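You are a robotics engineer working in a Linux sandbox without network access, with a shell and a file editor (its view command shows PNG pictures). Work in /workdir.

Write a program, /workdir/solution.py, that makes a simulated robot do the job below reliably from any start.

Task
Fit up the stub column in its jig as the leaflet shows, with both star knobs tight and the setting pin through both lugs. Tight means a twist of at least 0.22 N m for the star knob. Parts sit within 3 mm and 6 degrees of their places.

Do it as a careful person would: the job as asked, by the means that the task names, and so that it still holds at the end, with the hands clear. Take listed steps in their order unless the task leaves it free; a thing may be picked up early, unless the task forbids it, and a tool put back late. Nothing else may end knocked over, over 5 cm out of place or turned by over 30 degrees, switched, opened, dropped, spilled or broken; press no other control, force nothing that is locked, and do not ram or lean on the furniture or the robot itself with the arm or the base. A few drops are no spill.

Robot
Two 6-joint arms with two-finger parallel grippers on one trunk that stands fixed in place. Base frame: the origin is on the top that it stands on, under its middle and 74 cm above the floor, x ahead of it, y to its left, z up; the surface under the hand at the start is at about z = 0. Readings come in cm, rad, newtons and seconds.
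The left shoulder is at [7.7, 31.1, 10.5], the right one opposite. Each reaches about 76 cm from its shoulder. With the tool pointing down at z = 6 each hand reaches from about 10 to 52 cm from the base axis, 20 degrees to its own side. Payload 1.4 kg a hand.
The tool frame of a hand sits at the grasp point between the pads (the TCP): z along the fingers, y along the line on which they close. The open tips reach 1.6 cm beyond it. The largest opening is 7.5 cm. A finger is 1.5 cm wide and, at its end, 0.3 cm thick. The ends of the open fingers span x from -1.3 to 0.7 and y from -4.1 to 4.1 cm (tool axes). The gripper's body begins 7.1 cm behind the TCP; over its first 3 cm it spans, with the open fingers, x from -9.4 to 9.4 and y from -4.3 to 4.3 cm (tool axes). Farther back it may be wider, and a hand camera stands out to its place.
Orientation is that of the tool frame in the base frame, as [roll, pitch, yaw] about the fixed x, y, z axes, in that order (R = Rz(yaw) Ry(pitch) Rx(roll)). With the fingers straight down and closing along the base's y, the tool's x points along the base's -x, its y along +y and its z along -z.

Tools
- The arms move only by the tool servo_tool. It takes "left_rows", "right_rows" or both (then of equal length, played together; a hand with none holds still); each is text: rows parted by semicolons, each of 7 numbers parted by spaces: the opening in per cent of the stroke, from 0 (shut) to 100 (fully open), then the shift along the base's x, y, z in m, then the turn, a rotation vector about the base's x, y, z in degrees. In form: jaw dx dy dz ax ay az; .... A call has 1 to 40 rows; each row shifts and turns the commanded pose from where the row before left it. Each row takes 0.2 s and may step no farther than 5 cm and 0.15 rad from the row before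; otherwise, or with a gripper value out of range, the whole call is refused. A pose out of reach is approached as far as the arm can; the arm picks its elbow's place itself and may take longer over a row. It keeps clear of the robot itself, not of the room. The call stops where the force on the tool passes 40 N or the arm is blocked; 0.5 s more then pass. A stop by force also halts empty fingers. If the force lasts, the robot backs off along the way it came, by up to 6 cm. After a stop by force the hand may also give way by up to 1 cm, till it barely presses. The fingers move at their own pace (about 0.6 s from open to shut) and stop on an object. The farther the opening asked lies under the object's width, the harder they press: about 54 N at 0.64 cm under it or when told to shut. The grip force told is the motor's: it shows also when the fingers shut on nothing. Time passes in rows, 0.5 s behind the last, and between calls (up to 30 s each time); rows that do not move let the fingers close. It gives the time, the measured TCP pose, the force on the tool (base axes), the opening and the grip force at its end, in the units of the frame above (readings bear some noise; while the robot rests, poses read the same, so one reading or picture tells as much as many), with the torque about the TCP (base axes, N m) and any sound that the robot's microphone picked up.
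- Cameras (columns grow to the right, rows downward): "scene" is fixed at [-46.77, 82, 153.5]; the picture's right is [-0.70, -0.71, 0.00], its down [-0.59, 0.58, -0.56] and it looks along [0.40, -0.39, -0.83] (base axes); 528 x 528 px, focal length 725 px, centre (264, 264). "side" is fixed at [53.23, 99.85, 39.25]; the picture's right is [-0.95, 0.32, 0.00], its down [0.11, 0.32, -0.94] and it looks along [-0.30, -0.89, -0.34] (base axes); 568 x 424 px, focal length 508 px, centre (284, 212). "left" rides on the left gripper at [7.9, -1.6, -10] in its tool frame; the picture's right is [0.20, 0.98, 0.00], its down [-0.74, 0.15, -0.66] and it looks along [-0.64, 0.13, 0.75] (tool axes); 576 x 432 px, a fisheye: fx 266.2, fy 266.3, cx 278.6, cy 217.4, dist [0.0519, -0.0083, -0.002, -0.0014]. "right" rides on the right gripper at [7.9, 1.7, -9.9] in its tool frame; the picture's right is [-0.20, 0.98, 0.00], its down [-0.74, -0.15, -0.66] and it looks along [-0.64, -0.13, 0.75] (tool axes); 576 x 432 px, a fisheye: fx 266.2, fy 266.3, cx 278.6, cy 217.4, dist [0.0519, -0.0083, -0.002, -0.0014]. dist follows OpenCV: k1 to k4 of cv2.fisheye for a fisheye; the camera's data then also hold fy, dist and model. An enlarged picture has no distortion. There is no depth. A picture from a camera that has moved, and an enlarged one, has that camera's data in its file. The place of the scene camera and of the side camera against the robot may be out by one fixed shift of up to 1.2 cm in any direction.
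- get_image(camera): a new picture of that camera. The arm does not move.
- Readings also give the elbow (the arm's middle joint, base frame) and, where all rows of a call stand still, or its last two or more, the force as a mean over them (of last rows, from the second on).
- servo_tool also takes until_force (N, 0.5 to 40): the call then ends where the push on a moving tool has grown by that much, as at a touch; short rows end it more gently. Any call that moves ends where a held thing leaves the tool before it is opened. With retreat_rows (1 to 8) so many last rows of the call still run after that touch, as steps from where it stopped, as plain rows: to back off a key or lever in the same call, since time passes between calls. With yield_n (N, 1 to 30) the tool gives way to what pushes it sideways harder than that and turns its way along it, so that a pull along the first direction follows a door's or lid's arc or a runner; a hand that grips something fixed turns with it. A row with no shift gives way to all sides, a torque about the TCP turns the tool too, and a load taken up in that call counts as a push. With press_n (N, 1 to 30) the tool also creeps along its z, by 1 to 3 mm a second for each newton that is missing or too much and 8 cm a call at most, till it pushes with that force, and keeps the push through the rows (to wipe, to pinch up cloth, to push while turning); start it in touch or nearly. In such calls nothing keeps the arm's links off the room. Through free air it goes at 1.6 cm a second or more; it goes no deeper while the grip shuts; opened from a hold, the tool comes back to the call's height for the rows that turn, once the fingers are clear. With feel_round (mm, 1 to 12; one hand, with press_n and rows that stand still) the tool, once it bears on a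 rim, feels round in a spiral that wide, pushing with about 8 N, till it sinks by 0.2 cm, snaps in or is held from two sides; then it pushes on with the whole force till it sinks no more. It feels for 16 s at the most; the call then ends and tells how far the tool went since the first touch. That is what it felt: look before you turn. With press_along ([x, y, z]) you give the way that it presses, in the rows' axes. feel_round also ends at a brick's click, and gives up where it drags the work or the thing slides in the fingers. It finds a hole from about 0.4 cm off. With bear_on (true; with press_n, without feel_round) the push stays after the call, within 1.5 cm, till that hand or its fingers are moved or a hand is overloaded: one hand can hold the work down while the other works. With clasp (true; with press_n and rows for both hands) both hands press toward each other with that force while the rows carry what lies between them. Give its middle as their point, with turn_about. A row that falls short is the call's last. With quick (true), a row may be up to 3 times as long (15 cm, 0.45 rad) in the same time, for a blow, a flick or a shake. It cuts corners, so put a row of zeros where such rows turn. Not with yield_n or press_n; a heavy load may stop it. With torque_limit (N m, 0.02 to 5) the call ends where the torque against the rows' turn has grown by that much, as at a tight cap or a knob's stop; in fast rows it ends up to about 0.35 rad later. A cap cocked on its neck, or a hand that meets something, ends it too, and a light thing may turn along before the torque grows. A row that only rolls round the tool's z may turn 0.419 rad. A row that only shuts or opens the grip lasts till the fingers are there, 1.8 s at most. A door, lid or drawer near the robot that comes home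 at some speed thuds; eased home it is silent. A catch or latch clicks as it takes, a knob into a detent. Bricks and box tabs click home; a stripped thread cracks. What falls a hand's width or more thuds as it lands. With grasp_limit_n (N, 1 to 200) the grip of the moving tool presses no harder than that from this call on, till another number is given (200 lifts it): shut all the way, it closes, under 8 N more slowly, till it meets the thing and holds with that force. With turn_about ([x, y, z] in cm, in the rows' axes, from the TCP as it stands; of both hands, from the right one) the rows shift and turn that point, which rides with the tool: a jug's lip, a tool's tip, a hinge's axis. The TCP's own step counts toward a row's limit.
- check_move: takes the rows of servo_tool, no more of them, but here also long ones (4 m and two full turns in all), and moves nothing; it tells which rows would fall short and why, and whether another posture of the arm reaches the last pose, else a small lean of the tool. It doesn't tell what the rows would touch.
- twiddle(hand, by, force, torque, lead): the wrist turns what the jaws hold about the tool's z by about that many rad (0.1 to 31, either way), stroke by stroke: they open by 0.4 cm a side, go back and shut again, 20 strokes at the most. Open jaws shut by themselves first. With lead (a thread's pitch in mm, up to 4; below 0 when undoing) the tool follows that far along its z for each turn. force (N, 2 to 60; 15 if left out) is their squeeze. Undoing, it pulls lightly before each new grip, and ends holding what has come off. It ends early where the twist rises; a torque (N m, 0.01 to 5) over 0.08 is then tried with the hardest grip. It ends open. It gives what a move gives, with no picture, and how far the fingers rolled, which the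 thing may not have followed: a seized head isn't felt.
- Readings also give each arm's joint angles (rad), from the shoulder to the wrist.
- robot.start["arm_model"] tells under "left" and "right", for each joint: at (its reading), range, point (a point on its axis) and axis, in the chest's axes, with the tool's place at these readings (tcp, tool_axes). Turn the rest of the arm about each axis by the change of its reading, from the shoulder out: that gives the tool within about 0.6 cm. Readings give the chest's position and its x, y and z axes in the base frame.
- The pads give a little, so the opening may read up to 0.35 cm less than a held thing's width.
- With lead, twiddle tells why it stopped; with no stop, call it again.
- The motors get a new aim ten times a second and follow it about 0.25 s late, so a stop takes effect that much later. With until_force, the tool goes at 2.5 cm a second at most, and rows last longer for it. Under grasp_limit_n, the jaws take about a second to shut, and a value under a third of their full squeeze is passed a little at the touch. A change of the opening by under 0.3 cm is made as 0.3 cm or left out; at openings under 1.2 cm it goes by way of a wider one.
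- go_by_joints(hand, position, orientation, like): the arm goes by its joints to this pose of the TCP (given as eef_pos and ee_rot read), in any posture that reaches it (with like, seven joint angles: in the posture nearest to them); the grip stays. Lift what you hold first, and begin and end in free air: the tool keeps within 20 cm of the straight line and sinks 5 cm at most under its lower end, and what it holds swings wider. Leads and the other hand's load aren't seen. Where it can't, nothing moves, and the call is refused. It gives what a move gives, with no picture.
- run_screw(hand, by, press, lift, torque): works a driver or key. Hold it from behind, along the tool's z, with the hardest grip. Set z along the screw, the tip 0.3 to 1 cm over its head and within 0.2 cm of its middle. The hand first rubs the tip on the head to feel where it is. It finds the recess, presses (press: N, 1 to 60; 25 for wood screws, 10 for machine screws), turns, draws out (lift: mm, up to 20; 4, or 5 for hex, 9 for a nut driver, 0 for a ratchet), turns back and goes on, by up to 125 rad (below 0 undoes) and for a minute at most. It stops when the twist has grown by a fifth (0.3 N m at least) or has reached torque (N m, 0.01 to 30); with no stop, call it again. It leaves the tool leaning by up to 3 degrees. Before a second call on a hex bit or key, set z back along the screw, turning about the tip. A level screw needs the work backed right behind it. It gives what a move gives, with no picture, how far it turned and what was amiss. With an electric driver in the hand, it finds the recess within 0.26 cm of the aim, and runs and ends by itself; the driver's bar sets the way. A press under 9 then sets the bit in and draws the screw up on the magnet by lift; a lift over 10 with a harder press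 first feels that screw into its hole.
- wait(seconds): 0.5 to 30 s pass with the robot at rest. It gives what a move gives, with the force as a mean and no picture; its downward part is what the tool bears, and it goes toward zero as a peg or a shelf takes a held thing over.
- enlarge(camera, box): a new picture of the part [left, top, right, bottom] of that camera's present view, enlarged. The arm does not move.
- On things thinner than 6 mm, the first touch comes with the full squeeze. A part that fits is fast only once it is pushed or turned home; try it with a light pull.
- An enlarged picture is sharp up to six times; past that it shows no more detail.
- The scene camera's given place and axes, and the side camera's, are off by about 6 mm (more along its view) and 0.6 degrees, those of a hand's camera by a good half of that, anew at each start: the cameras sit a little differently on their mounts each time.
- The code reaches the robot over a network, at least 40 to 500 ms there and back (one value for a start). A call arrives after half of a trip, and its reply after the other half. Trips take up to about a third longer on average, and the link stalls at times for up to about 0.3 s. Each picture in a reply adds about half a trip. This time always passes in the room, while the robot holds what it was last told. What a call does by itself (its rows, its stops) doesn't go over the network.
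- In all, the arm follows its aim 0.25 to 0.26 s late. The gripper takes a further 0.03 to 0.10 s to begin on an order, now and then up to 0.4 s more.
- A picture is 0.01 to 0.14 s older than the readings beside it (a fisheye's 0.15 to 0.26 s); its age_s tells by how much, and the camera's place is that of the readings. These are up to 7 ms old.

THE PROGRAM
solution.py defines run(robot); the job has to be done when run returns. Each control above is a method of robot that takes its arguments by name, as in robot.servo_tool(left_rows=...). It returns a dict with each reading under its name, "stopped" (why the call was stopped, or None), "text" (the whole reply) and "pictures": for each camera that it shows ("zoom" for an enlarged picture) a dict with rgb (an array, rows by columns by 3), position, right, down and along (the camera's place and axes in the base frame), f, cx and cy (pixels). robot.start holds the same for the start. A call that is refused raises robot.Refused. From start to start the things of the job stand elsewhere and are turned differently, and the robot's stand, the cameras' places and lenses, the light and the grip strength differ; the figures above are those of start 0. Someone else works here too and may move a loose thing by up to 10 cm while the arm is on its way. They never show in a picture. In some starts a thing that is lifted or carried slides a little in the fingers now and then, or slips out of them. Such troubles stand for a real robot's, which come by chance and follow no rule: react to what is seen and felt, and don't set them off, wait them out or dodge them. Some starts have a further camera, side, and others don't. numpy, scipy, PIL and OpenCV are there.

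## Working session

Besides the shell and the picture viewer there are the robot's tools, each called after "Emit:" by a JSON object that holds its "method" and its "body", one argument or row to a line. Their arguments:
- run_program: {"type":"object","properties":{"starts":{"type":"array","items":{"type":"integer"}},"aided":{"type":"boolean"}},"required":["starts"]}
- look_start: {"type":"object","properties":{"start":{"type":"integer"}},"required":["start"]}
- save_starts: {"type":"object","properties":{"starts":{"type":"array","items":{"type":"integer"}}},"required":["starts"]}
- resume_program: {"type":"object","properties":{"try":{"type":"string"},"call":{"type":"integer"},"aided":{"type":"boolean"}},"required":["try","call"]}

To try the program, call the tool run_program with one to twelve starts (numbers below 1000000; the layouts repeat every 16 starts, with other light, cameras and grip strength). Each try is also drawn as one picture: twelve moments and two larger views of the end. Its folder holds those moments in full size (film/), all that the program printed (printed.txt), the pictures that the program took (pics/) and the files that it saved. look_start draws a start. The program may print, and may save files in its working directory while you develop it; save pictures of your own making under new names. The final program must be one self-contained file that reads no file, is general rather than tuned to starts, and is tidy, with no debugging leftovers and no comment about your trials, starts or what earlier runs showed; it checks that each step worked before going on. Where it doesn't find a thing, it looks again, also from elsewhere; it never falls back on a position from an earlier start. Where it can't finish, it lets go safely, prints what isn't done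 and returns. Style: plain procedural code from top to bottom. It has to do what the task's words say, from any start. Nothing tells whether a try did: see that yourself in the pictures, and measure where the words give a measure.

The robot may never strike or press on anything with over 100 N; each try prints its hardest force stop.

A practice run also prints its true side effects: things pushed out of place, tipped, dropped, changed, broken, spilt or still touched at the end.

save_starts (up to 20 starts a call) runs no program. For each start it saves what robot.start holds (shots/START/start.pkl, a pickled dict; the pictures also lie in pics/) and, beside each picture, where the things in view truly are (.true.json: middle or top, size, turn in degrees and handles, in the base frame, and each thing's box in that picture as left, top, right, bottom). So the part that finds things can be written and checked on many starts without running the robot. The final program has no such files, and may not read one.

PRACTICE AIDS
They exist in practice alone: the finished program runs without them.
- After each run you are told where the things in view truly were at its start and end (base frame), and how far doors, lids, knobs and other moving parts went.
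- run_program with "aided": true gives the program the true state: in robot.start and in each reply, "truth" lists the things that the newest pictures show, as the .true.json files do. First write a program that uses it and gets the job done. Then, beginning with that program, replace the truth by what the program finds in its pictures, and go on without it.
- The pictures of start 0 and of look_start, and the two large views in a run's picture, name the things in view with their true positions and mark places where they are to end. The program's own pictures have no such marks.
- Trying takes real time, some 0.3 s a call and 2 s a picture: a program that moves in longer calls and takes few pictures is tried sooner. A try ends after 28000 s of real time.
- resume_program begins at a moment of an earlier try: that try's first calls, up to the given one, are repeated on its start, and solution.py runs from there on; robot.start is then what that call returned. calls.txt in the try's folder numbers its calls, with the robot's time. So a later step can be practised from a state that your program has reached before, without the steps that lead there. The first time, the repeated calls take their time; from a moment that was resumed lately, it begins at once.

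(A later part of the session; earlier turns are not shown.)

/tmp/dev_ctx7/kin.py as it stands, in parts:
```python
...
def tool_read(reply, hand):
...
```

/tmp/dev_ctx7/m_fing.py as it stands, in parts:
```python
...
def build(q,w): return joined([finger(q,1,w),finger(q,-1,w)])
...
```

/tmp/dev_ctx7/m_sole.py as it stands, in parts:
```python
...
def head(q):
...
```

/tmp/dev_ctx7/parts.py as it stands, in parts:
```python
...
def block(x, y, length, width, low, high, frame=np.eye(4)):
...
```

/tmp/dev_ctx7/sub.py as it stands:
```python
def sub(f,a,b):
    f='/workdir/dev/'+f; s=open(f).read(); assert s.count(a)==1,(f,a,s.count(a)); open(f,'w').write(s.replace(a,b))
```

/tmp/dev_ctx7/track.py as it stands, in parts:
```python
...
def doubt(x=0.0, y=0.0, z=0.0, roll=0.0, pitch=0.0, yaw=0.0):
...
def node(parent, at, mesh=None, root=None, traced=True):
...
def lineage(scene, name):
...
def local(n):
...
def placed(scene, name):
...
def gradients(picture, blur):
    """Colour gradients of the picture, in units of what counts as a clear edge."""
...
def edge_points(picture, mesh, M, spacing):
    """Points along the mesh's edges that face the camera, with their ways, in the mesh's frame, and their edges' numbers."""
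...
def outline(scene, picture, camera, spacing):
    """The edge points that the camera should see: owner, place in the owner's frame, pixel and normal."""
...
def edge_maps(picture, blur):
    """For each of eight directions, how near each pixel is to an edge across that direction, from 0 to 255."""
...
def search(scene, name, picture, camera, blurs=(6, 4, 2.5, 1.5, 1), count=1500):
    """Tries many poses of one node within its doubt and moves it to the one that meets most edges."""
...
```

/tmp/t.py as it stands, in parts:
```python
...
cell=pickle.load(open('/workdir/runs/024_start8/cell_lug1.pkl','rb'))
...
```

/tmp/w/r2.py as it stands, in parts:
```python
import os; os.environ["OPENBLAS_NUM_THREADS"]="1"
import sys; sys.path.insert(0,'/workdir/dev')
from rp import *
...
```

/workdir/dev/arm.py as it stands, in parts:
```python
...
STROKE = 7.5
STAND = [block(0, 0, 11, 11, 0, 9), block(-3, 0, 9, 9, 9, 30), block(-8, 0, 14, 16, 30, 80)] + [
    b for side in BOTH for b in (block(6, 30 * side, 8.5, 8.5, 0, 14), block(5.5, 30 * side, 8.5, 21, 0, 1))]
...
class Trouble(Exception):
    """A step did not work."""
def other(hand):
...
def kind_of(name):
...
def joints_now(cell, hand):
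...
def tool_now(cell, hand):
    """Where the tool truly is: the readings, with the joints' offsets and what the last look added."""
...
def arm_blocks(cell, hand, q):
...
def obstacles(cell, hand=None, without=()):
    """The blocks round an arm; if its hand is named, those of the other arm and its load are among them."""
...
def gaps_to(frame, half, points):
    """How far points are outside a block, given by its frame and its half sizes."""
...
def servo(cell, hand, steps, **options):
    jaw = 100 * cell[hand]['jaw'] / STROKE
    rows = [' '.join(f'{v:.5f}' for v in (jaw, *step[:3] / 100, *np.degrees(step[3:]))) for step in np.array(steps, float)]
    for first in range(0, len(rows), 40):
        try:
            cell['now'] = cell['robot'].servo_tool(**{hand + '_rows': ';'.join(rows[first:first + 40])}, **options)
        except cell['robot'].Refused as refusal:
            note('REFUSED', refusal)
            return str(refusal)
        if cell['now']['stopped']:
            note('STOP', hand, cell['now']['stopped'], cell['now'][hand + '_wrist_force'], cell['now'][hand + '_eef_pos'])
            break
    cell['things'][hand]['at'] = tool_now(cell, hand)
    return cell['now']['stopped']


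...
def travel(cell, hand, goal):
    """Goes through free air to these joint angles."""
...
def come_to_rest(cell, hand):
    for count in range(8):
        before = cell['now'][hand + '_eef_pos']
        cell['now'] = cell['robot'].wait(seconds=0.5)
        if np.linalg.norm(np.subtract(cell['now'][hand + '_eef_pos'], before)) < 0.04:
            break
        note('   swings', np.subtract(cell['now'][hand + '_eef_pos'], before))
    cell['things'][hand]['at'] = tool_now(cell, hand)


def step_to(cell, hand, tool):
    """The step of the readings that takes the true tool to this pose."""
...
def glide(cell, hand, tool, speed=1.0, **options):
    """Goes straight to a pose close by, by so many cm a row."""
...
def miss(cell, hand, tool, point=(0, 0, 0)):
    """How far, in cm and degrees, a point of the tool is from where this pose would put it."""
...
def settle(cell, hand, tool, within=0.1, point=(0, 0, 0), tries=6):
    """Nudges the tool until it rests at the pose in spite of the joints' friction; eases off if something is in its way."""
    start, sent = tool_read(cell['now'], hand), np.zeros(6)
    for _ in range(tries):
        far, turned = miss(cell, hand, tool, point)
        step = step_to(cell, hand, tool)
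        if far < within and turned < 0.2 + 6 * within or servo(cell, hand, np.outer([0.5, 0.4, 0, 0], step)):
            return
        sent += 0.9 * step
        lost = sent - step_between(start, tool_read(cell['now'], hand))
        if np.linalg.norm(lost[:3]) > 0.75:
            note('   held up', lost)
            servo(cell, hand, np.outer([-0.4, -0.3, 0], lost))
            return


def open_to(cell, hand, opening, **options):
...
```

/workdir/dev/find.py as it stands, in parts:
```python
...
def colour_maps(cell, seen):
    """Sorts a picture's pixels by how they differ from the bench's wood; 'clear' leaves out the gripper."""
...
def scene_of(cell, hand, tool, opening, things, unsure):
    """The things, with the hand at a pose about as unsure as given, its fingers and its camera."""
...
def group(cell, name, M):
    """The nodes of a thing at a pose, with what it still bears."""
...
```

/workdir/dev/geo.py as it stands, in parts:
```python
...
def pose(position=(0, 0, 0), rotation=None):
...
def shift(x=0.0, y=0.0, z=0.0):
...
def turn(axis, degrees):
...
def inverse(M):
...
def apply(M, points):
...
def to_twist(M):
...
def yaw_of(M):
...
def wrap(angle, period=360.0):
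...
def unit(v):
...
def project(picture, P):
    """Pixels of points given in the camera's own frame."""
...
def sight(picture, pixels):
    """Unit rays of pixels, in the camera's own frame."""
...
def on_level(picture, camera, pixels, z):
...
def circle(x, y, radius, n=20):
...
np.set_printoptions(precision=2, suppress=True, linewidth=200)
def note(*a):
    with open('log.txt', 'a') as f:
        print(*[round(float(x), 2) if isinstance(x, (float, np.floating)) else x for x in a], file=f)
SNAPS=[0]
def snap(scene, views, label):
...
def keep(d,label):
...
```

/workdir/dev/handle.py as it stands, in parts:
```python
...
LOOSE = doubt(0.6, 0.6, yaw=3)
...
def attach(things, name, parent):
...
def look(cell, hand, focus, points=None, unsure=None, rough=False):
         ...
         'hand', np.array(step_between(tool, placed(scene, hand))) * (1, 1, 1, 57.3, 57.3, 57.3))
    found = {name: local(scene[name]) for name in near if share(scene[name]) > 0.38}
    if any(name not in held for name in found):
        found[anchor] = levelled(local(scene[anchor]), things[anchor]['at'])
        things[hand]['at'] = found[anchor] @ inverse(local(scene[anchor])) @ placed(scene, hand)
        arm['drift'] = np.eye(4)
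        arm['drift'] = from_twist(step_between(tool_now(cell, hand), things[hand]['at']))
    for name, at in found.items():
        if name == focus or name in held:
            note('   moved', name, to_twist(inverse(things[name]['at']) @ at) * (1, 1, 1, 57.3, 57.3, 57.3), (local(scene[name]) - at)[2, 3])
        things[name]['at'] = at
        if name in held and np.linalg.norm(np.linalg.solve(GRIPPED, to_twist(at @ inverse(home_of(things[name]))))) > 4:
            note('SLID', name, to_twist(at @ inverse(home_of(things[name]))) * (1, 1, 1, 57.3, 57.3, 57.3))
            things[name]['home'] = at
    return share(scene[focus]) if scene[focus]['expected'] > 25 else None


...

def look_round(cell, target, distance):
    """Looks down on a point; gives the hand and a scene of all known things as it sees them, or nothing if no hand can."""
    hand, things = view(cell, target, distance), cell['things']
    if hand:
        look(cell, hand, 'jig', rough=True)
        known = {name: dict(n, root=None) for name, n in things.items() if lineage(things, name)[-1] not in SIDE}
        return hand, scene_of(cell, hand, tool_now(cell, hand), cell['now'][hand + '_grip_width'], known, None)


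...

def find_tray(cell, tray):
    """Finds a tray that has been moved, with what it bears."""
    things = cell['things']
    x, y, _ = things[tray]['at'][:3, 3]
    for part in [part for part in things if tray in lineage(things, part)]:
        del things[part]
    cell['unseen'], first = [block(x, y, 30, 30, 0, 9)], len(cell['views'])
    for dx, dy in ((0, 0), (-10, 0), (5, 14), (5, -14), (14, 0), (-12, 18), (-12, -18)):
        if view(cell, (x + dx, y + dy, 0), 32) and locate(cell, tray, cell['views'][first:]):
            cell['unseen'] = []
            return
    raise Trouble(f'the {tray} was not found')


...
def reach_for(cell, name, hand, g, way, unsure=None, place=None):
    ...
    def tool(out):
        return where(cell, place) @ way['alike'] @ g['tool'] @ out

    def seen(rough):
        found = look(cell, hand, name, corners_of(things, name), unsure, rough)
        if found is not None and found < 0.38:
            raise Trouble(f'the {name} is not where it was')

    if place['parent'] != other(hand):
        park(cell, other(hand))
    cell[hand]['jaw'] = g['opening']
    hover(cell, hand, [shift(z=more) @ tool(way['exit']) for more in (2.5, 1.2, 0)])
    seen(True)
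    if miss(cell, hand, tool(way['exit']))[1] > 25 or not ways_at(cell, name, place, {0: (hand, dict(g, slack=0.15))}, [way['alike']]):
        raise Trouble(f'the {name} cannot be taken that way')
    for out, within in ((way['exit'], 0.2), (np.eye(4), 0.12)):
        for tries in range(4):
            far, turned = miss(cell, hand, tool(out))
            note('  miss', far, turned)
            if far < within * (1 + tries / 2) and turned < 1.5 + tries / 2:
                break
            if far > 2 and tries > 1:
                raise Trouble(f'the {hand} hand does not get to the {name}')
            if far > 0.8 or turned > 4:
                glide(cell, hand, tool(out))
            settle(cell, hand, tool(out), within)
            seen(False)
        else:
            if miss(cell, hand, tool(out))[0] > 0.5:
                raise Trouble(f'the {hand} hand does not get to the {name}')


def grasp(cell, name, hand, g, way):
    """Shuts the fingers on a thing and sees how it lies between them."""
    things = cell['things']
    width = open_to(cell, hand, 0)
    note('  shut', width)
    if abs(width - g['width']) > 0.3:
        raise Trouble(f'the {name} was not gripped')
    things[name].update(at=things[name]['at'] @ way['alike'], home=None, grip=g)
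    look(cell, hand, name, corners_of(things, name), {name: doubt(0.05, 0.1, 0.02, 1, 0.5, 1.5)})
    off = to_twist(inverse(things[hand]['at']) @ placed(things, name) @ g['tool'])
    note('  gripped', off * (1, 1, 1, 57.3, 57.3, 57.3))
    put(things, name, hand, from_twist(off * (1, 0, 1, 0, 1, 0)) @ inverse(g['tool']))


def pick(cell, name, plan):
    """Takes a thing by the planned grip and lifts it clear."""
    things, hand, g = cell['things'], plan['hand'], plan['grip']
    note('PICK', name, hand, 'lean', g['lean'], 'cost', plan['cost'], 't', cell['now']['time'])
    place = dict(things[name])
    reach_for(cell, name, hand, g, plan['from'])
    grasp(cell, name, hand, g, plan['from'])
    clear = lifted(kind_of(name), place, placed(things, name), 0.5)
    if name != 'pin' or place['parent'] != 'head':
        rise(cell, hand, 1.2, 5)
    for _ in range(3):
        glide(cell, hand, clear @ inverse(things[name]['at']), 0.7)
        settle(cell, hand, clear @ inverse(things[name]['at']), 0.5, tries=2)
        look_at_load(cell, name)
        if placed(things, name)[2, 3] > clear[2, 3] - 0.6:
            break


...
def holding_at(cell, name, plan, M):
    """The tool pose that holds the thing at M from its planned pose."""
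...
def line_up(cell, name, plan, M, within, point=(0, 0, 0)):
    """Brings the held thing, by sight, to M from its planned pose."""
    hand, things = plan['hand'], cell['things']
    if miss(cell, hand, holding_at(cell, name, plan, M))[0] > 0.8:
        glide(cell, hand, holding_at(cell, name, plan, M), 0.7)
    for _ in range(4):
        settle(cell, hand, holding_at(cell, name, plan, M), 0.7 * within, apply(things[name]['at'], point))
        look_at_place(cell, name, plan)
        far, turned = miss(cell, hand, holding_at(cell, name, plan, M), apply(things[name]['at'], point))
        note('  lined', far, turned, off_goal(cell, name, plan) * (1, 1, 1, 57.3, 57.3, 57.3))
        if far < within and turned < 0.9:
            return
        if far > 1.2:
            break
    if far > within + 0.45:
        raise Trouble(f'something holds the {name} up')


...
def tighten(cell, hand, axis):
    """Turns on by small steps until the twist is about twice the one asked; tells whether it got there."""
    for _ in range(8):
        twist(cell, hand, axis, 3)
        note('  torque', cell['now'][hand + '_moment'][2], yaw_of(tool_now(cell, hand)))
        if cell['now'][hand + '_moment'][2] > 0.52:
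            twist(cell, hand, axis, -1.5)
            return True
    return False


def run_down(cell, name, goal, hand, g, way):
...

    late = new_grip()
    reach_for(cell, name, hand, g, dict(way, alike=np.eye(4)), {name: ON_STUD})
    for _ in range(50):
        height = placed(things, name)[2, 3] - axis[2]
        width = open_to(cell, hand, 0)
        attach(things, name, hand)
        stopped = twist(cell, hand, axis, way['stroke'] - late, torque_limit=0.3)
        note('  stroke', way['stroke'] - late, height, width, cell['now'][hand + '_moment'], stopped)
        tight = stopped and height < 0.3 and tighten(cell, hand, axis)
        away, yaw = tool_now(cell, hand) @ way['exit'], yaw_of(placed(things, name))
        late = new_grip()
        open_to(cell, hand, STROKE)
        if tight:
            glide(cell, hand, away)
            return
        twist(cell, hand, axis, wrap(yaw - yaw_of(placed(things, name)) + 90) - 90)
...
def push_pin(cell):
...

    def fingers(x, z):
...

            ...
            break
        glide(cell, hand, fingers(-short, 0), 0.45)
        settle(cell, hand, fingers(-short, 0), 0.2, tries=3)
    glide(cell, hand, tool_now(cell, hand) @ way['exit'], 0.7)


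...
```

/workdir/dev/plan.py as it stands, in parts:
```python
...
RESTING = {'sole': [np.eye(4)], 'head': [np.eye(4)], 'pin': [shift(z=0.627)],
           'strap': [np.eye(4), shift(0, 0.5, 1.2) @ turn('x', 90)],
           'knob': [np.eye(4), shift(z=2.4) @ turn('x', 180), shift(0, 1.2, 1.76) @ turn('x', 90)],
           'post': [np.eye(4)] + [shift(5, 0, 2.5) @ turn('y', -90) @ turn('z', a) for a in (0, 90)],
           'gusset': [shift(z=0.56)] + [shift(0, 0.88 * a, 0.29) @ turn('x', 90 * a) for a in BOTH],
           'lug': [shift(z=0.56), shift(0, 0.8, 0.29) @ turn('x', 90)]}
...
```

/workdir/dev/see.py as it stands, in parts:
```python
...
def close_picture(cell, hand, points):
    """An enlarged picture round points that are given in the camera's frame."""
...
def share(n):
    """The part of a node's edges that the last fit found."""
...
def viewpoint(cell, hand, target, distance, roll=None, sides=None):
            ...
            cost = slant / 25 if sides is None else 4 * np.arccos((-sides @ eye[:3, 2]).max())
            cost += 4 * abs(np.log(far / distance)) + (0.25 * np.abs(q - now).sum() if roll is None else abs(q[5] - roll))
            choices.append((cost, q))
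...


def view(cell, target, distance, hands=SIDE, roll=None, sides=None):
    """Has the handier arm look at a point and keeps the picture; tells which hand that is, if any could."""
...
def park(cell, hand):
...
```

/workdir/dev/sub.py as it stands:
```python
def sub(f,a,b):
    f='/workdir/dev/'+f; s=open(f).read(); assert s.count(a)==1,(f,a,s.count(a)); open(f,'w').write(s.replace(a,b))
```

```bash
cd /workdir/dev; cat > /tmp/e.py <<'EOF'
import sys; sys.path.insert(0,'/workdir/dev')
from sub import sub
sub('handle.py',"""        if name == focus or name in held:
            note('   moved', name, to_twist(inverse(things[name]['at']) @ at) * (1, 1, 1, 57.3, 57.3, 57.3), (local(scene[name]) - at)[2, 3])
""","""        note(*('   moved', name, to_twist(inverse(things[name]['at']) @ at) * (1, 1, 1, 57.3, 57.3, 57.3)) * (name == focus or name in held))
""")
sub('geo.py',"""def note(*a):
""","""def note(*a):
    if not a: return
""")
sub('arm.py',"""    start, sent = tool_read(cell['now'], hand), np.zeros(6)
    for _ in range(tries):
        far, turned = miss(cell, hand, tool, point)
        step = step_to(cell, hand, tool)
        if far < within and turned < 0.2 + 6 * within or servo(cell, hand, np.outer([0.5, 0.4, 0, 0], step)):
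            return
""","""    far, turned = miss(cell, hand, tool)
    if (far > 0.8 or turned > 4) and glide(cell, hand, tool, 0.8):
        raise Trouble(f'something is in the way of the {hand} hand')
    start, sent = tool_read(cell['now'], hand), np.zeros(6)
    for _ in range(tries):
        far, turned = miss(cell, hand, tool, point)
        step = step_to(cell, hand, tool)
        if far < within and turned < 0.2 + 6 * within or far > 5 or turned > 14 or servo(cell, hand, np.outer([0.5, 0.4, 0, 0], step)):
            return
""")
sub('arm.py','''"""Nudges the tool until it rests''','''"""Goes to a pose close by and nudges the tool until it rests''')
sub('arm.py','''until it rests at the pose in spite of the joints' friction; eases off if something is in its way."""''','''until it rests there in spite of the joints' friction; eases off if it is held up."""''')
sub('handle.py',"""            if far > 0.8 or turned > 4:
                glide(cell, hand, tool(out))
""","")
sub('handle.py',"""    if miss(cell, hand, holding_at(cell, name, plan, M))[0] > 0.8:
        glide(cell, hand, holding_at(cell, name, plan, M), 0.7)
""","")
sub('handle.py',"""        glide(cell, hand, clear @ inverse(things[name]['at']), 0.7)
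        settle(cell, hand, clear""","""        settle(cell, hand, clear""")
sub('handle.py',"""        glide(cell, hand, fingers(-short, 0), 0.45)
        settle(""","""        glide(cell, hand, fingers(-short, 0), 0.45)
        settle(""")
sub('arm.py',"""            note('REFUSED', refusal)
            return str(refusal)
""","""            note('REFUSED', refusal)
            return str(refusal)
""")
EOF
python /tmp/e.py; python build.py; cat /tmp/w/r2.py | head -40
```

```text
unused local come_to_rest count
unused local run_down width
[] 2335 lines; longest 158
import os; os.environ["OPENBLAS_NUM_THREADS"]="1"
import sys; sys.path.insert(0,'/workdir/dev')
from rp import *
import handle
c=load('033_start128','fail')
wide=pic('033_start128',620); hand=c['views'][-1]['hand']
print(hand,list(c['things']))
def view(cell,*a,**k): return hand
def wide_picture(cell,h): return wide
def close_picture(cell,h,P):
    xy=P[:,:2]/P[:,2:]; lo,hi=xy.min(0),xy.max(0); s=(hi-lo).max(); f=576/s; cc=288-f*(lo+hi)/2
    z={'f':f,'cx':cc[0],'cy':cc[1]}; px=np.stack(np.meshgrid(np.arange(576)+.5,np.arange(576)+.5),-1)
    z['rgb']=cv2.remap(wide['rgb'],(project(wide,sight(z,px))-.5).astype(np.float32),None,cv2.INTER_CUBIC); return z
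handle.view,handle.wide_picture,handle.close_picture=view,wide_picture,close_picture
t0=time.time()
c['things'].setdefault('rest',node(None,flat(40,-40,0,0),MESH['rest']))
try: hunt(c,'sole',np.array([32,15,8.]))
except Trouble as e: print(e)
print(time.time()-t0, c['things'].get('sole',{}).get('at'))
```

```bash
cd /workdir
sed -i 's/for count in range(8):\n        before/XX/' dev/arm.py; python - <<'EOF'
import sys; sys.path.insert(0,'/workdir/dev')
from sub import sub
sub('arm.py',"    for count in range(8):\n        before","    for _ in range(8):\n        before")
sub('handle.py',"        width = open_to(cell, hand, 0)\n        attach(things, name, hand)","        open_to(cell, hand, 0)\n        attach(things, name, hand)")
sub('handle.py',"late, height, width, cell","late, height, cell['now'][hand + '_grip_width'], cell")
EOF
cat > /tmp/sheet.py <<'EOF'
import glob,re,cv2,numpy as np,sys
ims=[]
for r in sorted(glob.glob('/workdir/runs/035_start*')):
    for l in open(r+'/log.txt'):
        if l.startswith('RECOGNISE'):
            k=int(l.split()[1]); name=l.split()[2]; sh=float(re.search(r'\] ([\d.]+) \[\[',l).group(1))
            if sh>float(sys.argv[1]):
                im=cv2.resize(cv2.imread(f'{r}/snaps/{k:03d}.jpg'),(200,200),interpolation=cv2.INTER_AREA)
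                cv2.putText(im,f'{r[-3:]}:{k} {name} {sh}',(2,14),0,.45,(0,0,0),3); cv2.putText(im,f'{r[-3:]}:{k} {name} {sh}',(2,14),0,.45,(255,255,255),1); ims.append(im)
print(len(ims)); ims+= [ims[0]*0]*(-len(ims)%8)
cv2.imwrite('/tmp/a.png',np.vstack([np.hstack(ims[i:i+8]) for i in range(0,len(ims),8)]))
EOF
python /tmp/sheet.py 0.4
```

```text
55
```

View /tmp/a.png

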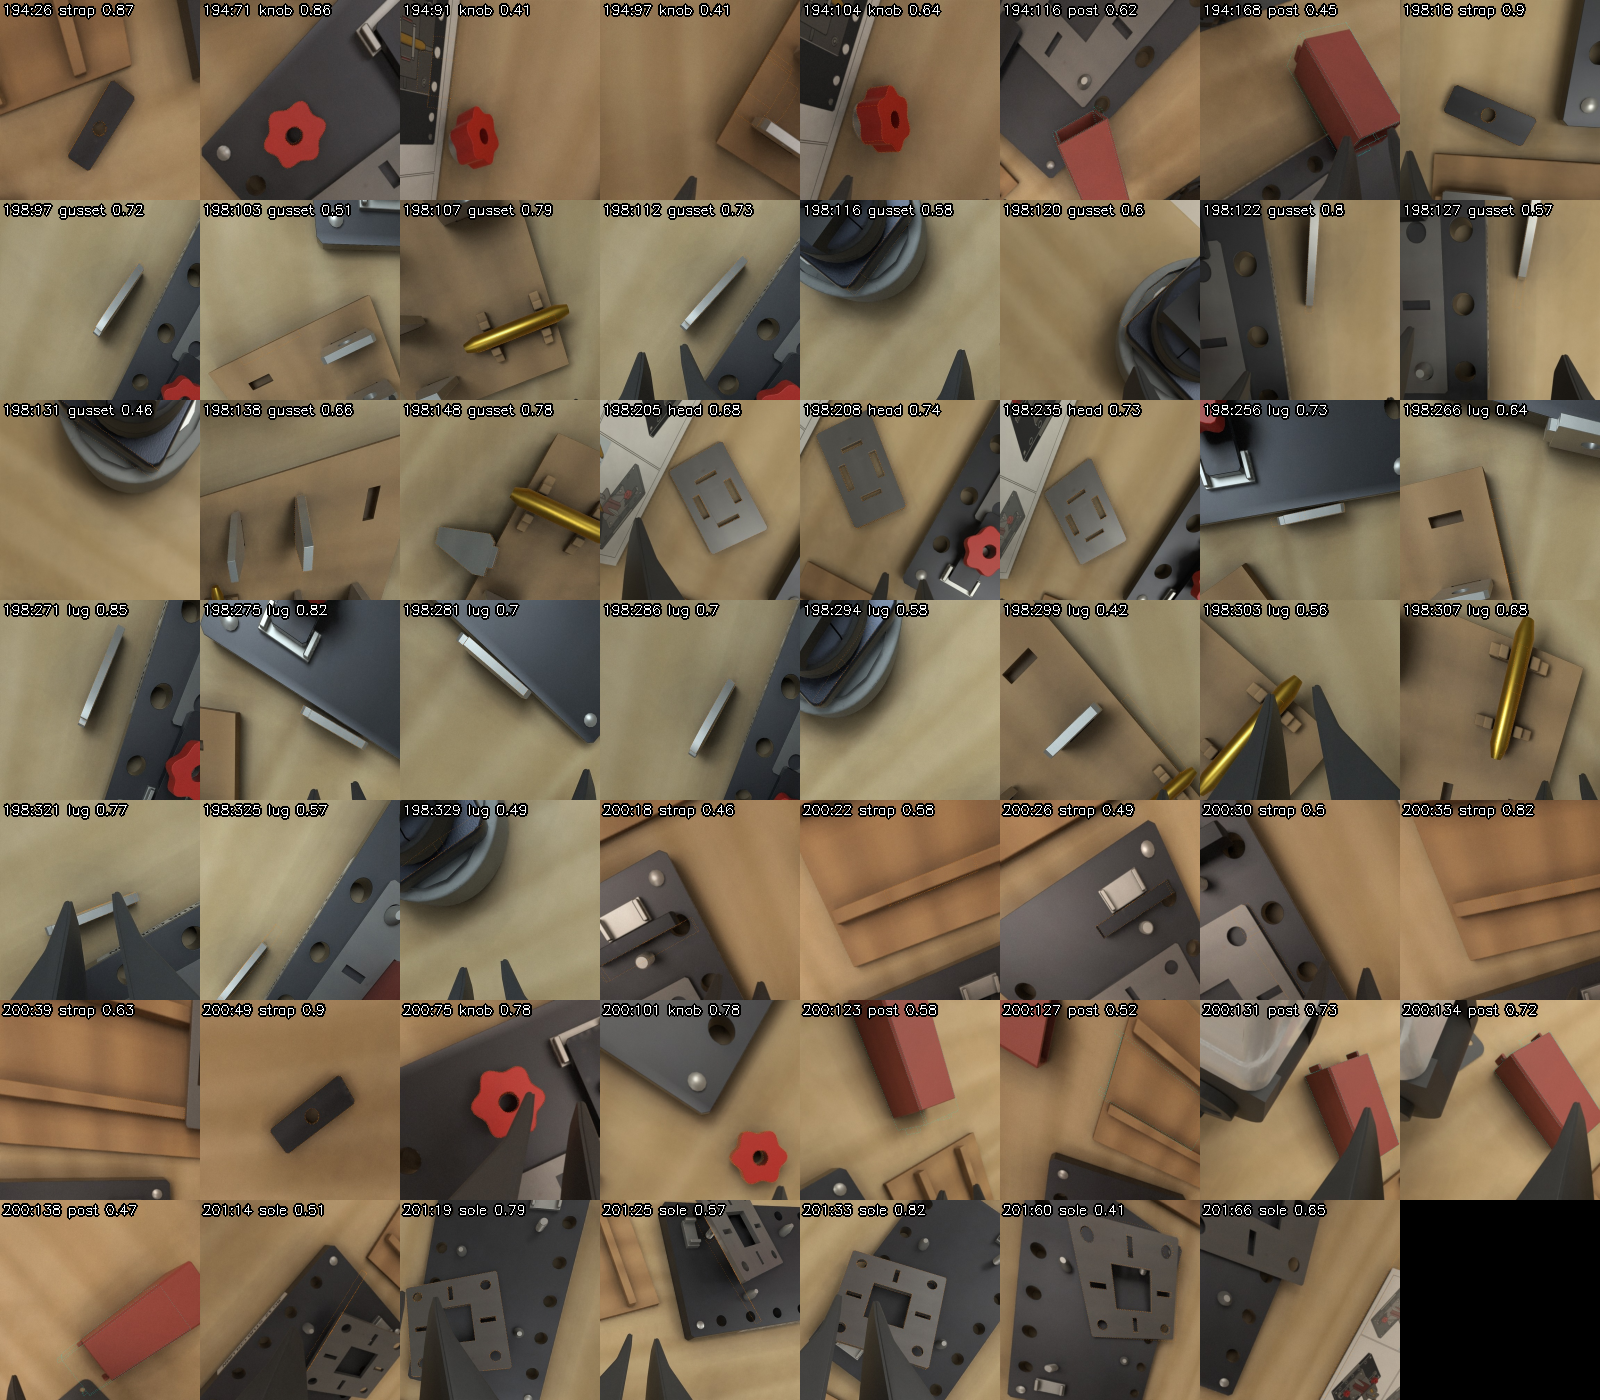

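```bash
cd /workdir/runs; for r in 027* 028* 032* 033* 035*; do echo "$r picks=$(grep -c ^PICK $r/log.txt) slid=$(grep ^SLID $r/log.txt | awk '{print $2}' | uniq | tr '\n' ,) $(grep '^STOP' $r/log.txt | grep -v -i torque | cut -c6-90 | tr '\n' '|')"; done | cut -c1-230
```

```text
027_start100 picks=15 slid= 
027_start101 picks=4 slid= 
027_start105 picks=15 slid= 
027_start110 picks=4 slid= 
027_start111 picks=2 slid= 
027_start99 picks=2 slid= 
028_start111 picks=15 slid= 
028_start113 picks=19 slid= 
028_start114 picks=11 slid= 
032_start115 picks=7 slid= 
032_start116 picks=16 slid= 
032_start118 picks=21 slid= 
032_start119 picks=19 slid= 
032_start123 picks=9 slid= 
032_start124 picks=18 slid=post,gusset,lug, 
033_start128 picks=2 slid=sole, left stopped in row 17 (left hand): the held thing left the tool; the commanded pose |
033_start129 picks=22 slid=strap,gusset, 
033_start130 picks=18 slid=strap, 
033_start131 picks=11 slid=strap,post,gusset, right stopped in row 4 (right hand): the force on the tool passed its limit at 42 N (|
033_start136 picks=15 slid= 
033_start137 picks=15 slid=gusset, 
033_start139 picks=19 slid= left stopped in row 5 (left hand): the force on the tool passed its limit at 40 N (th|left stopped in row 14 (left hand): the arm was blocked; the commanded pose is now th|
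033_start142 picks=5 slid= 
035_start194 picks=23 slid=post, left stopped in row 27 (left hand): the force on the tool passed its limit at 40 N (t|left stopped in row 11 (left hand): the held thing left the tool; the commanded pose |
035_start198 picks=17 slid= 
035_start200 picks=24 slid= 
035_start201 picks=2 slid= 
```

```bash
cd /workdir/runs; grep -n "^DROP post" 035_start194/log.txt 035_start200/log.txt; awk '/^DROP post/{f=1} f' 035_start194/log.txt | grep -v "swings\|moved\|slide\|^==\|stand" | cut -c1-135 | sed -n '4,34p'; ls 035_start194 | grep -v cell_; 
```

```text
035_start194/log.txt:607:DROP post 0.87 [33.73 29.9   8.25] t 1024.6
035_start200/log.txt:578:DROP post 0.24 [25.85 43.52  7.75] t 966.4
SPOTS [24.4 33.4 42.4 43.  34.4 43.4 16.4 34.6]
look 115 jig jigg=0.66/202 hand [-0.08 -0.08  0.02 -0.06 -0.58 -0.34]
RECOGNISE 116 post [24.4 33.4  1.2] [0.45, 0.41, 0.3, 0.41, 0.62, 0.44, 0.18, 0.58, 0.22, 0.27] 0.62 [[ 0.88 -0.39  0.26]
 [15.93 36.92  2.76]]
AGAIN post post 0.54 0.54 20.54 16.54
look 117 post post=0.54/144 hand [ 0.03 -0.01  0.01  0.02 -0.25 -0.36]
post tabs [0.04 0.12 0.26 0.03]
look 118 post post=0.67/515 hand [-0.1   0.05  0.01 -0.11 -0.32 -0.02]
PICK post left lean 70 cost 11.39 t 1063.5
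post tabs [0.35 0.06 0.05 0.07]
look 119 post post=0.68/569 hand [-0.01  0.   -0.01 -0.06 -0.7  -0.82]
  miss 0.97 1.64
post tabs [0.36 0.02 0.02 0.04]
look 120 post post=0.71/568 hand [-0.02  0.02 -0.   -0.07 -0.04  0.25]
  miss 0.11 0.72
  miss 4.54 0.72
   held up [ 1.28 -1.52 -2.64  0.01  0.   -0.01]
post tabs [0.35 0.03 0.04 0.03]
look 121 post post=0.69/560 hand [ 0.03 -0.01  0.01  0.04 -0.05 -0.23]
  miss 5.84 0.67
   held up [ 1.26 -1.5  -2.55  0.01  0.   -0.01]
post tabs [0.38 0.04 0.03 0.05]
look 122 post post=0.69/559 hand [-0.01  0.   -0.   -0.01 -0.04 -0.05]
  miss 5.56 0.83
TROUBLE the left hand does not get to the post None 
look 123 post post=0.65/137 hand [-0.01  0.   -0.01  0.16 -0.05 -0.53]
post tabs [0.   0.03 0.07 0.02]
look 124 post post=0.79/408 hand [-0.04  0.01 -0.   -0.09 -0.21 -0.09]
PICK post left lean 78 cost 15.49 t 1110.8
post tabs [0.38 0.04 0.   0.  ]
look 125 post post=0.71/520 hand [-0.    0.01 -0.02 -0.01 -0.78 -1.14]
calls.txt
film
film.png
log.txt
pics
printed.txt
snaps
solution.py
```

```bash
cd /workdir/dev; cat > /tmp/e.py <<'EOF'
import sys,re; sys.path.insert(0,'/workdir/dev')
from sub import sub
s=open('/workdir/dev/handle.py').read()
a=s.index('def look_round('); b=s.index('def find_tray(')
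new='''COLOURS = {'post': 'red', 'knob': 'red', 'pin': 'brass'}


def look_round(cell, target, distance, sides=None):
    """Looks at a point; gives a scene of all known things, fitted to what the hand sees, or None if no hand can."""
    hand, things = view(cell, target, distance, sides=sides), cell['things']
    if hand is None:
        return None
    known = {name: dict(n, root=None if n['parent'] or name == 'jig' else LOOSE / 2)
             for name, n in things.items() if lineage(things, name)[-1] not in SIDE}
    scene = scene_of(cell, hand, tool_now(cell, hand), cell['now'][hand + '_grip_width'], known, doubt(0.4, 0.4, 0.3, 0.7, 0.7, 0.7))
    fit(scene, [(cell['views'][-1]['picture'], 'camera')], (7, 4, 3, 2))
    return scene


def strange(cell, scene, picture, kind, width):
    """A picture of the newest view with only those edges that border on a kind's colour and that nothing known accounts for."""
    seen, eye, (height, breadth) = cell['views'][-1], placed(scene, 'camera'), picture['rgb'].shape[:2]
    maps = colour_maps(cell, seen)
    mask = cv2.dilate((maps[COLOURS.get(kind, 'grey')] > 0.3).astype(np.uint8), np.ones((7, 7))) * cv2.erode(maps['clear'].astype(np.uint8), np.ones((5, 5)))
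    for frame, half in STAND + arm_blocks(cell, other(seen['hand']), joints_now(cell, other(seen['hand']))) + [block(0, 0, 1, 43, 0, 31, placed(scene, 'leaflet') @ inverse(BOARD))]:
        points = apply(inverse(eye) @ frame, np.array(list(itertools.product(np.linspace(-1, 1, 5), repeat=3))) * (half + 0.5))
        if (points[:, 2] > 3).sum() > 3:
            cv2.fillConvexPoly(mask, cv2.convexHull(project(seen['picture'], points[points[:, 2] > 3]).astype(np.int32)), 0)
    rays = sight(picture, np.stack(np.meshgrid(np.arange(breadth), np.arange(height)), -1))
    mask = cv2.remap(mask.astype(np.float32), project(seen['picture'], rays).astype(np.float32), None, cv2.INTER_LINEAR)
    known = np.ones_like(mask)
    columns, rows = outline(scene, picture, 'camera', 2)['pixels'].astype(int).T
    known[rows, columns] = 0
    mask = (mask * cv2.erode(known, np.ones((width, width))))[..., None]
    return {key: picture[key] for key in picture if key != 'maps'} | {'gradients': {blur: [g * mask for g in gradients(picture, blur)] for blur in (0.8, 1.4)}}


def strange_spots(cell, scene, kind, size, near):
    """The places on the bench round which the newest view has the most edges that may be those of a lost thing."""
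    picture = cell['views'][-1]['picture']
    gx, gy = gradients(strange(cell, scene, picture, kind, 7), 0.8)
    rows, columns = np.nonzero((gx * gx + gy * gy).sum(2) > 0.6)
    points = on_level(picture, placed(scene, 'camera'), np.c_[columns, rows], 1.2)
    borders = GROUND[:, 0, 1] - CELL / 2, GROUND[0, :, 0] - CELL / 2
    density = np.pad(np.histogram2d(points[:, 1], points[:, 0], borders)[0], (0, 1)).clip(0, 8) * cv2.erode(cell['bench'], np.ones((5, 5)))
    density = cv2.GaussianBlur(density, (0, 0), size / 4 / CELL) / (1 + (np.linalg.norm(GROUND - near[:2], axis=2) / 20) ** 2)
    spots = []
    while len(spots) < 3 and density.max() > 0.04:
        spots.append(np.r_[GROUND[np.unravel_index(density.argmax(), density.shape)], 1.2])
        note('  spot', spots[-1], density.max())
        density[np.linalg.norm(GROUND - spots[-1][:2], axis=2) < 0.5 * size + 2] = 0
    return spots


def guesses(kind, picture, eye, spot):
    """Slides the outlines of a thing, lying in many ways, over an enlarged picture of a spot; gives the poses that meet most edges."""
    small = {'rgb': picture['rgb'][::3, ::3], **{key: picture[key] / 3 for key in ('f', 'cx', 'cy')}}
    maps = np.array([cv2.resize(m, None, fx=1 / 3, fy=1 / 3, interpolation=cv2.INTER_AREA) for m in edge_maps(picture, 5)])
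    corners, rng, found = MESH[kind]['edges'][:, 0], np.random.default_rng(0), []
    scale = apply(inverse(eye), spot)[2] / small['f']
    half = 2 * int(2 / scale)
    windows = np.lib.stride_tricks.sliding_window_view(np.pad(maps, ((0, 0), (half, half), (half, half))), (2 * half + 1,) * 2, (1, 2))
    for count in range(6000):
        axis, tilt = rng.uniform(0, 360), max(rng.uniform(-50, 50), 0)
        M = turn('zxz', (axis, tilt, rng.uniform(0, 360))) @ RESTING[kind][count % len(RESTING[kind])]
        low, high = apply(M, corners).min(0), apply(M, corners).max(0)
        M = pose((*spot[:2] - (low + high)[:2] / 2, rng.choice((0, 2.2)) - low[2])) @ M
        points, ways, _ = edge_points(small, MESH[kind], inverse(eye) @ M, 4)
        pixels, ahead = (project(small, apply(inverse(eye) @ M, P)) for P in (points, points + 0.01 * ways))
        bins = np.round(np.arctan2(*((ahead - pixels) * (1, -1)).T) / (np.pi / 8)).astype(int) % 8
        sums = windows[bins, pixels[:, 1].astype(int), pixels[:, 0].astype(int), ::2, ::2].sum(0, dtype=np.int32)
        row, column = np.unravel_index(sums.argmax(), sums.shape)
        aside = eye[:3, :2] @ (2 * np.array([column, row]) - half) * scale
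        found.append((sums.max() / 255 - 0.18 * len(pixels), pose(aside) @ M))
    chosen = []
    for _, M in sorted(found, key=lambda entry: -entry[0])[:300]:
        if len(chosen) < 10 and all(np.abs(apply(M, corners) - apply(before, corners)).max() > 1.2 for before in chosen):
            chosen.append(M)
    return chosen


def fit_stray(kind, M, sights, standing):
    """Fits a guess, made in the first of some sights, to all of them; each is a picture and its camera's pose.
    The standing things may hide a part of it. Gives its node."""
    frame = pose(apply(M, middle_of(kind)), sights[0][1][:3, :3])
    scene = {k: node(None, eye, root=doubt(0.1, 0.1, 0.1, 0.1, 0.1, 0.1) if k else None) for k, (_, eye) in enumerate(sights)}
    scene |= {'frame': node(None, frame, root=doubt(0.2, 0.2, 0.8, 6, 6, 4)), kind: node('frame', inverse(frame) @ M, MESH[kind])}
    views = [(picture, k) for k, (picture, _) in enumerate(sights)]
    search(scene, 'frame', *views[-1], blurs=(7, 4, 2.5), count=400)
    fit(scene, views, (7, 5, 3))
    scene |= standing
    fit(scene, views, (2,))
    return dict(scene[kind], at=placed(scene, kind))


def middle_of(kind):
    corners = MESH[kind]['edges'][:, 0]
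    return (corners.min(0) + corners.max(0)) / 2


def lying_at(cell, kind, M):
    """Corrects a seen pose by what is known of it: a thing that is nearly level is level, and it rests on something."""
    middle = middle_of(kind)
    for rest in RESTING[kind]:
        if (M @ inverse(rest))[2, 2] > 0.998 or kind == 'pin' and abs(M[2, 0]) < 0.06:
            level = turn('z', yaw_of(M @ inverse(rest))) @ rest
            M = pose(apply(M, middle) - apply(level, middle)) @ level
    ends, blocks = MESH[kind]['edges'], obstacles(dict(cell, unseen=[]))
    points = apply(M, np.linspace(ends[:, 0], ends[:, 1], 8).reshape(-1, 3))
    for height in np.arange(0.6, -0.6, -0.04):
        lowered = points + (0, 0, height)
        if lowered[:, 2].min() < 0.02 or min(gaps_to(frame, half, lowered).min() for frame, half in blocks) < 0.02:
            return shift(z=height) @ M if height < 0.59 else M
    return M


def recognise(cell, name, spot, size):
    """Looks closely at a spot from above and then from aside; enters the thing among the known ones if two views
    agree that it lies there, and tells whether they do."""
    kind, sides, before = kind_of(name), None, []
    for count in range(3):
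        scene = look_round(cell, spot, 18 + size, sides)
        if scene is None:
            return False
        rim = np.vstack([np.c_[circle(*spot[:2], size / 2 + 2), np.full(20, z)] for z in (0.5, 3)])
        picture = close_picture(cell, cell['views'][-1]['hand'], apply(inverse(placed(scene, 'camera')), rim))
        fit(scene, [(cell['views'][-1]['picture'], 'camera'), (picture, 'camera')], (5, 3, 2))
        keep(dict(scene=scene, picture=picture, spot=spot, name=name, size=size, seen={k: v for k, v in cell['views'][-1].items() if k != 'colours'}), 'rec')
        newest = strange(cell, scene, picture, kind, 9), placed(scene, 'camera')
        standing = {'known ' + key: node(None, placed(scene, key), scene[key]['mesh'], traced=False) for key in cell['things'] if key in scene and key not in SIDE}
        fits = sorted((fit_stray(kind, M, [newest], standing) for M in guesses(kind, *newest, spot)), key=merit, reverse=True)[:4]
        pairs = [fit_stray(kind, n['at'], sights, standing) for earlier, made in before
                 for sights, nodes in (([earlier, newest], made), ([newest, earlier], fits)) for n in nodes]
        best = max(pairs or fits, key=merit)
        note('RECOGNISE', snap({'camera': node(None, newest[1]), 'x': node(None, best['at'], MESH[kind])}, [(picture, 'camera')], name), name, count, spot, [round(float(share(n)), 2) for n in pairs or fits], share(best), best['expected'], best['at'][:3, 2:].T)
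        if share(best) > 0.5 - 0.04 * count and pairs:
            M = lying_at(cell, kind, best['at'])
            cell['things'][name] = dict(node(None, M, MESH[kind]), perched=apply(M, MESH[kind]['edges'][:, 0])[:, 2].min() > 0.5)
            return True
        if max(share(n) for n in fits + [best]) < 0.35:
            return False
        before, spot = [(newest, fits)], apply(best['at'], middle_of(kind)).clip((0, -99, 0), (99, 99, 14))
        heading = np.degrees(np.arctan2(*best['at'][1::-1, 1]))
        sides = np.array([apply(turn('yz', (40, heading + a)), (0, 0, 1)) for a in range(0, 360, 30) if count or abs(wrap(a, 180)) < 31])
        sides = sides[sides @ unit(newest[1][:3, 3] - spot) < 0.85]
    return False


def hunt(cell, name, lost_at):
    """Searches the bench for a thing, outward from where it was lost."""
    cell['things'].pop(name, None)
    size = np.linalg.norm(np.sort(np.ptp(MESH[kind_of(name)]['edges'][:, 0], axis=0))[1:])
    tops = [frame[2, 3] + half[2] for frame, half in obstacles(cell) if gaps_to(frame, half, np.r_[lost_at[:2], frame[2, 3]]) < 1]
    tried, spots = [], [np.r_[lost_at[:2], top] for top in tops if 9 < top < lost_at[2]][-1:]
    cell['unseen'] = [block(*lost_at[:2], 30, 30, 0, 9 if name == 'post' else 6)]
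    for dx, dy in ((0, 0), (-8, 0), (4, 15), (4, -15), (14, 0), (-12, 20), (-12, -20), (0, 35), (0, -35), (20, 25), (20, -25), (0, 0)):
        scene = look_round(cell, (lost_at[0] + dx, lost_at[1] + dy, 0), 30)
        if scene:
            spots += strange_spots(cell, scene, kind_of(name), size, lost_at + (dx, dy, 0))
        while spots:
            spot = spots.pop(0)
            if sum(np.linalg.norm(spot - before) < 3 for before in tried) < 2:
                tried.append(spot)
                if recognise(cell, name, spot, size):
                    cell['unseen'] = []
                    return
    raise Trouble(f'the {name} was not found')


'''
open('/workdir/dev/handle.py','w').write(s[:a]+new+s[b:])
sub('see.py',"""            cost += 4 * abs(np.log(far / distance)) + (0.25""","""            cost += max(aside[0] + 18, 0) / 12 + 4 * abs(np.log(far / distance)) + (0.25""")
sub('see.py',"""        park(cell, other(hand))
        travel(cell, hand, q)
    except""","""        park(cell, other(hand))
        travel(cell, hand, q)
        if cell[hand]['jaw'] < STROKE and not any(thing['parent'] == hand for thing in cell['things'].values()):
            open_to(cell, hand, STROKE)
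    except""")
EOF
python /tmp/e.py; sed -n '/^def viewpoint/,/^def view(/p' see.py | tail -8; cat /tmp/w/t.py
```

```text
    balls, blocks = load_balls(cell, hand), obstacles(cell)
    for cost, q in sorted(choices, key=lambda choice: choice[0]):
        if clearance(cell, hand, q, balls, blocks)[0] > 3:
            return cost, q
    return np.inf, None


def view(cell, target, distance, hands=SIDE, roll=None, sides=None):
import os; os.environ["OPENBLAS_NUM_THREADS"]="1"
import sys; sys.path.insert(0,'/workdir/dev')
from t4 import *
rng=np.random.default_rng(1)
for kind,name in (('gusset','gusset 1'),('lug','lug 1'),('knob','knob 1'),('post','post'),('strap','strap 1'),('pin','pin'),('head','head')):
    cell=layout(8); T=cell['things']; play(cell,kind)
    for rest in RESTING[kind][1:] or RESTING[kind]:
        out=[]
        for trial in range(8):
            from handle import put, lying_at
            while True:
                M=flat(rng.uniform(18,42),rng.uniform(-15,40),0,rng.uniform(0,360))@rest
                B=obstacles(cell,without=[name]); P=thing_balls(kind,M)[:,:3]
                for z in (0,2,2.6):
                    g=min(gaps_to(f,h,P+(0,0,z+.01)).min() for f,h in B)
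                    if g>0: break
                if g>0 and (z==0 or np.mean(np.min([gaps_to(f,h,P[P[:,2]<.7]+(0,0,z-.7)) for f,h in B],0)<0)>.6): break
            put(T,name,None,shift(z=z)@M,False); t0=time.time()
            p=choose(cell,name,GOALS[kind][0],[])
            if p: out.append(f"z{z}:d{p['cost']:.0f}"); continue
            p=choose_rescue(cell,name)
            if not p: out.append(f'z{z}:NONE{M[:2,3].round()}'); continue
            put(T,name,p['hand'],inverse(p['grip']['tool'])); T[name]['grip']=p['grip']; cell['now'][p['hand']+'_grip_width']=p['grip']['width']
            try: q,g,way=choose_meeting(cell,name,GOALS[kind][0]); out.append(f"z{z}:{p['hand'][0]}{p['grip']['lean']}({p['cost']:.0f})>{g['lean']}")
            except Trouble: out.append(f'z{z}:NOMEET')
        print(kind,' '.join(out),f'{time.time()-t0:.1f}s',flush=True)
```

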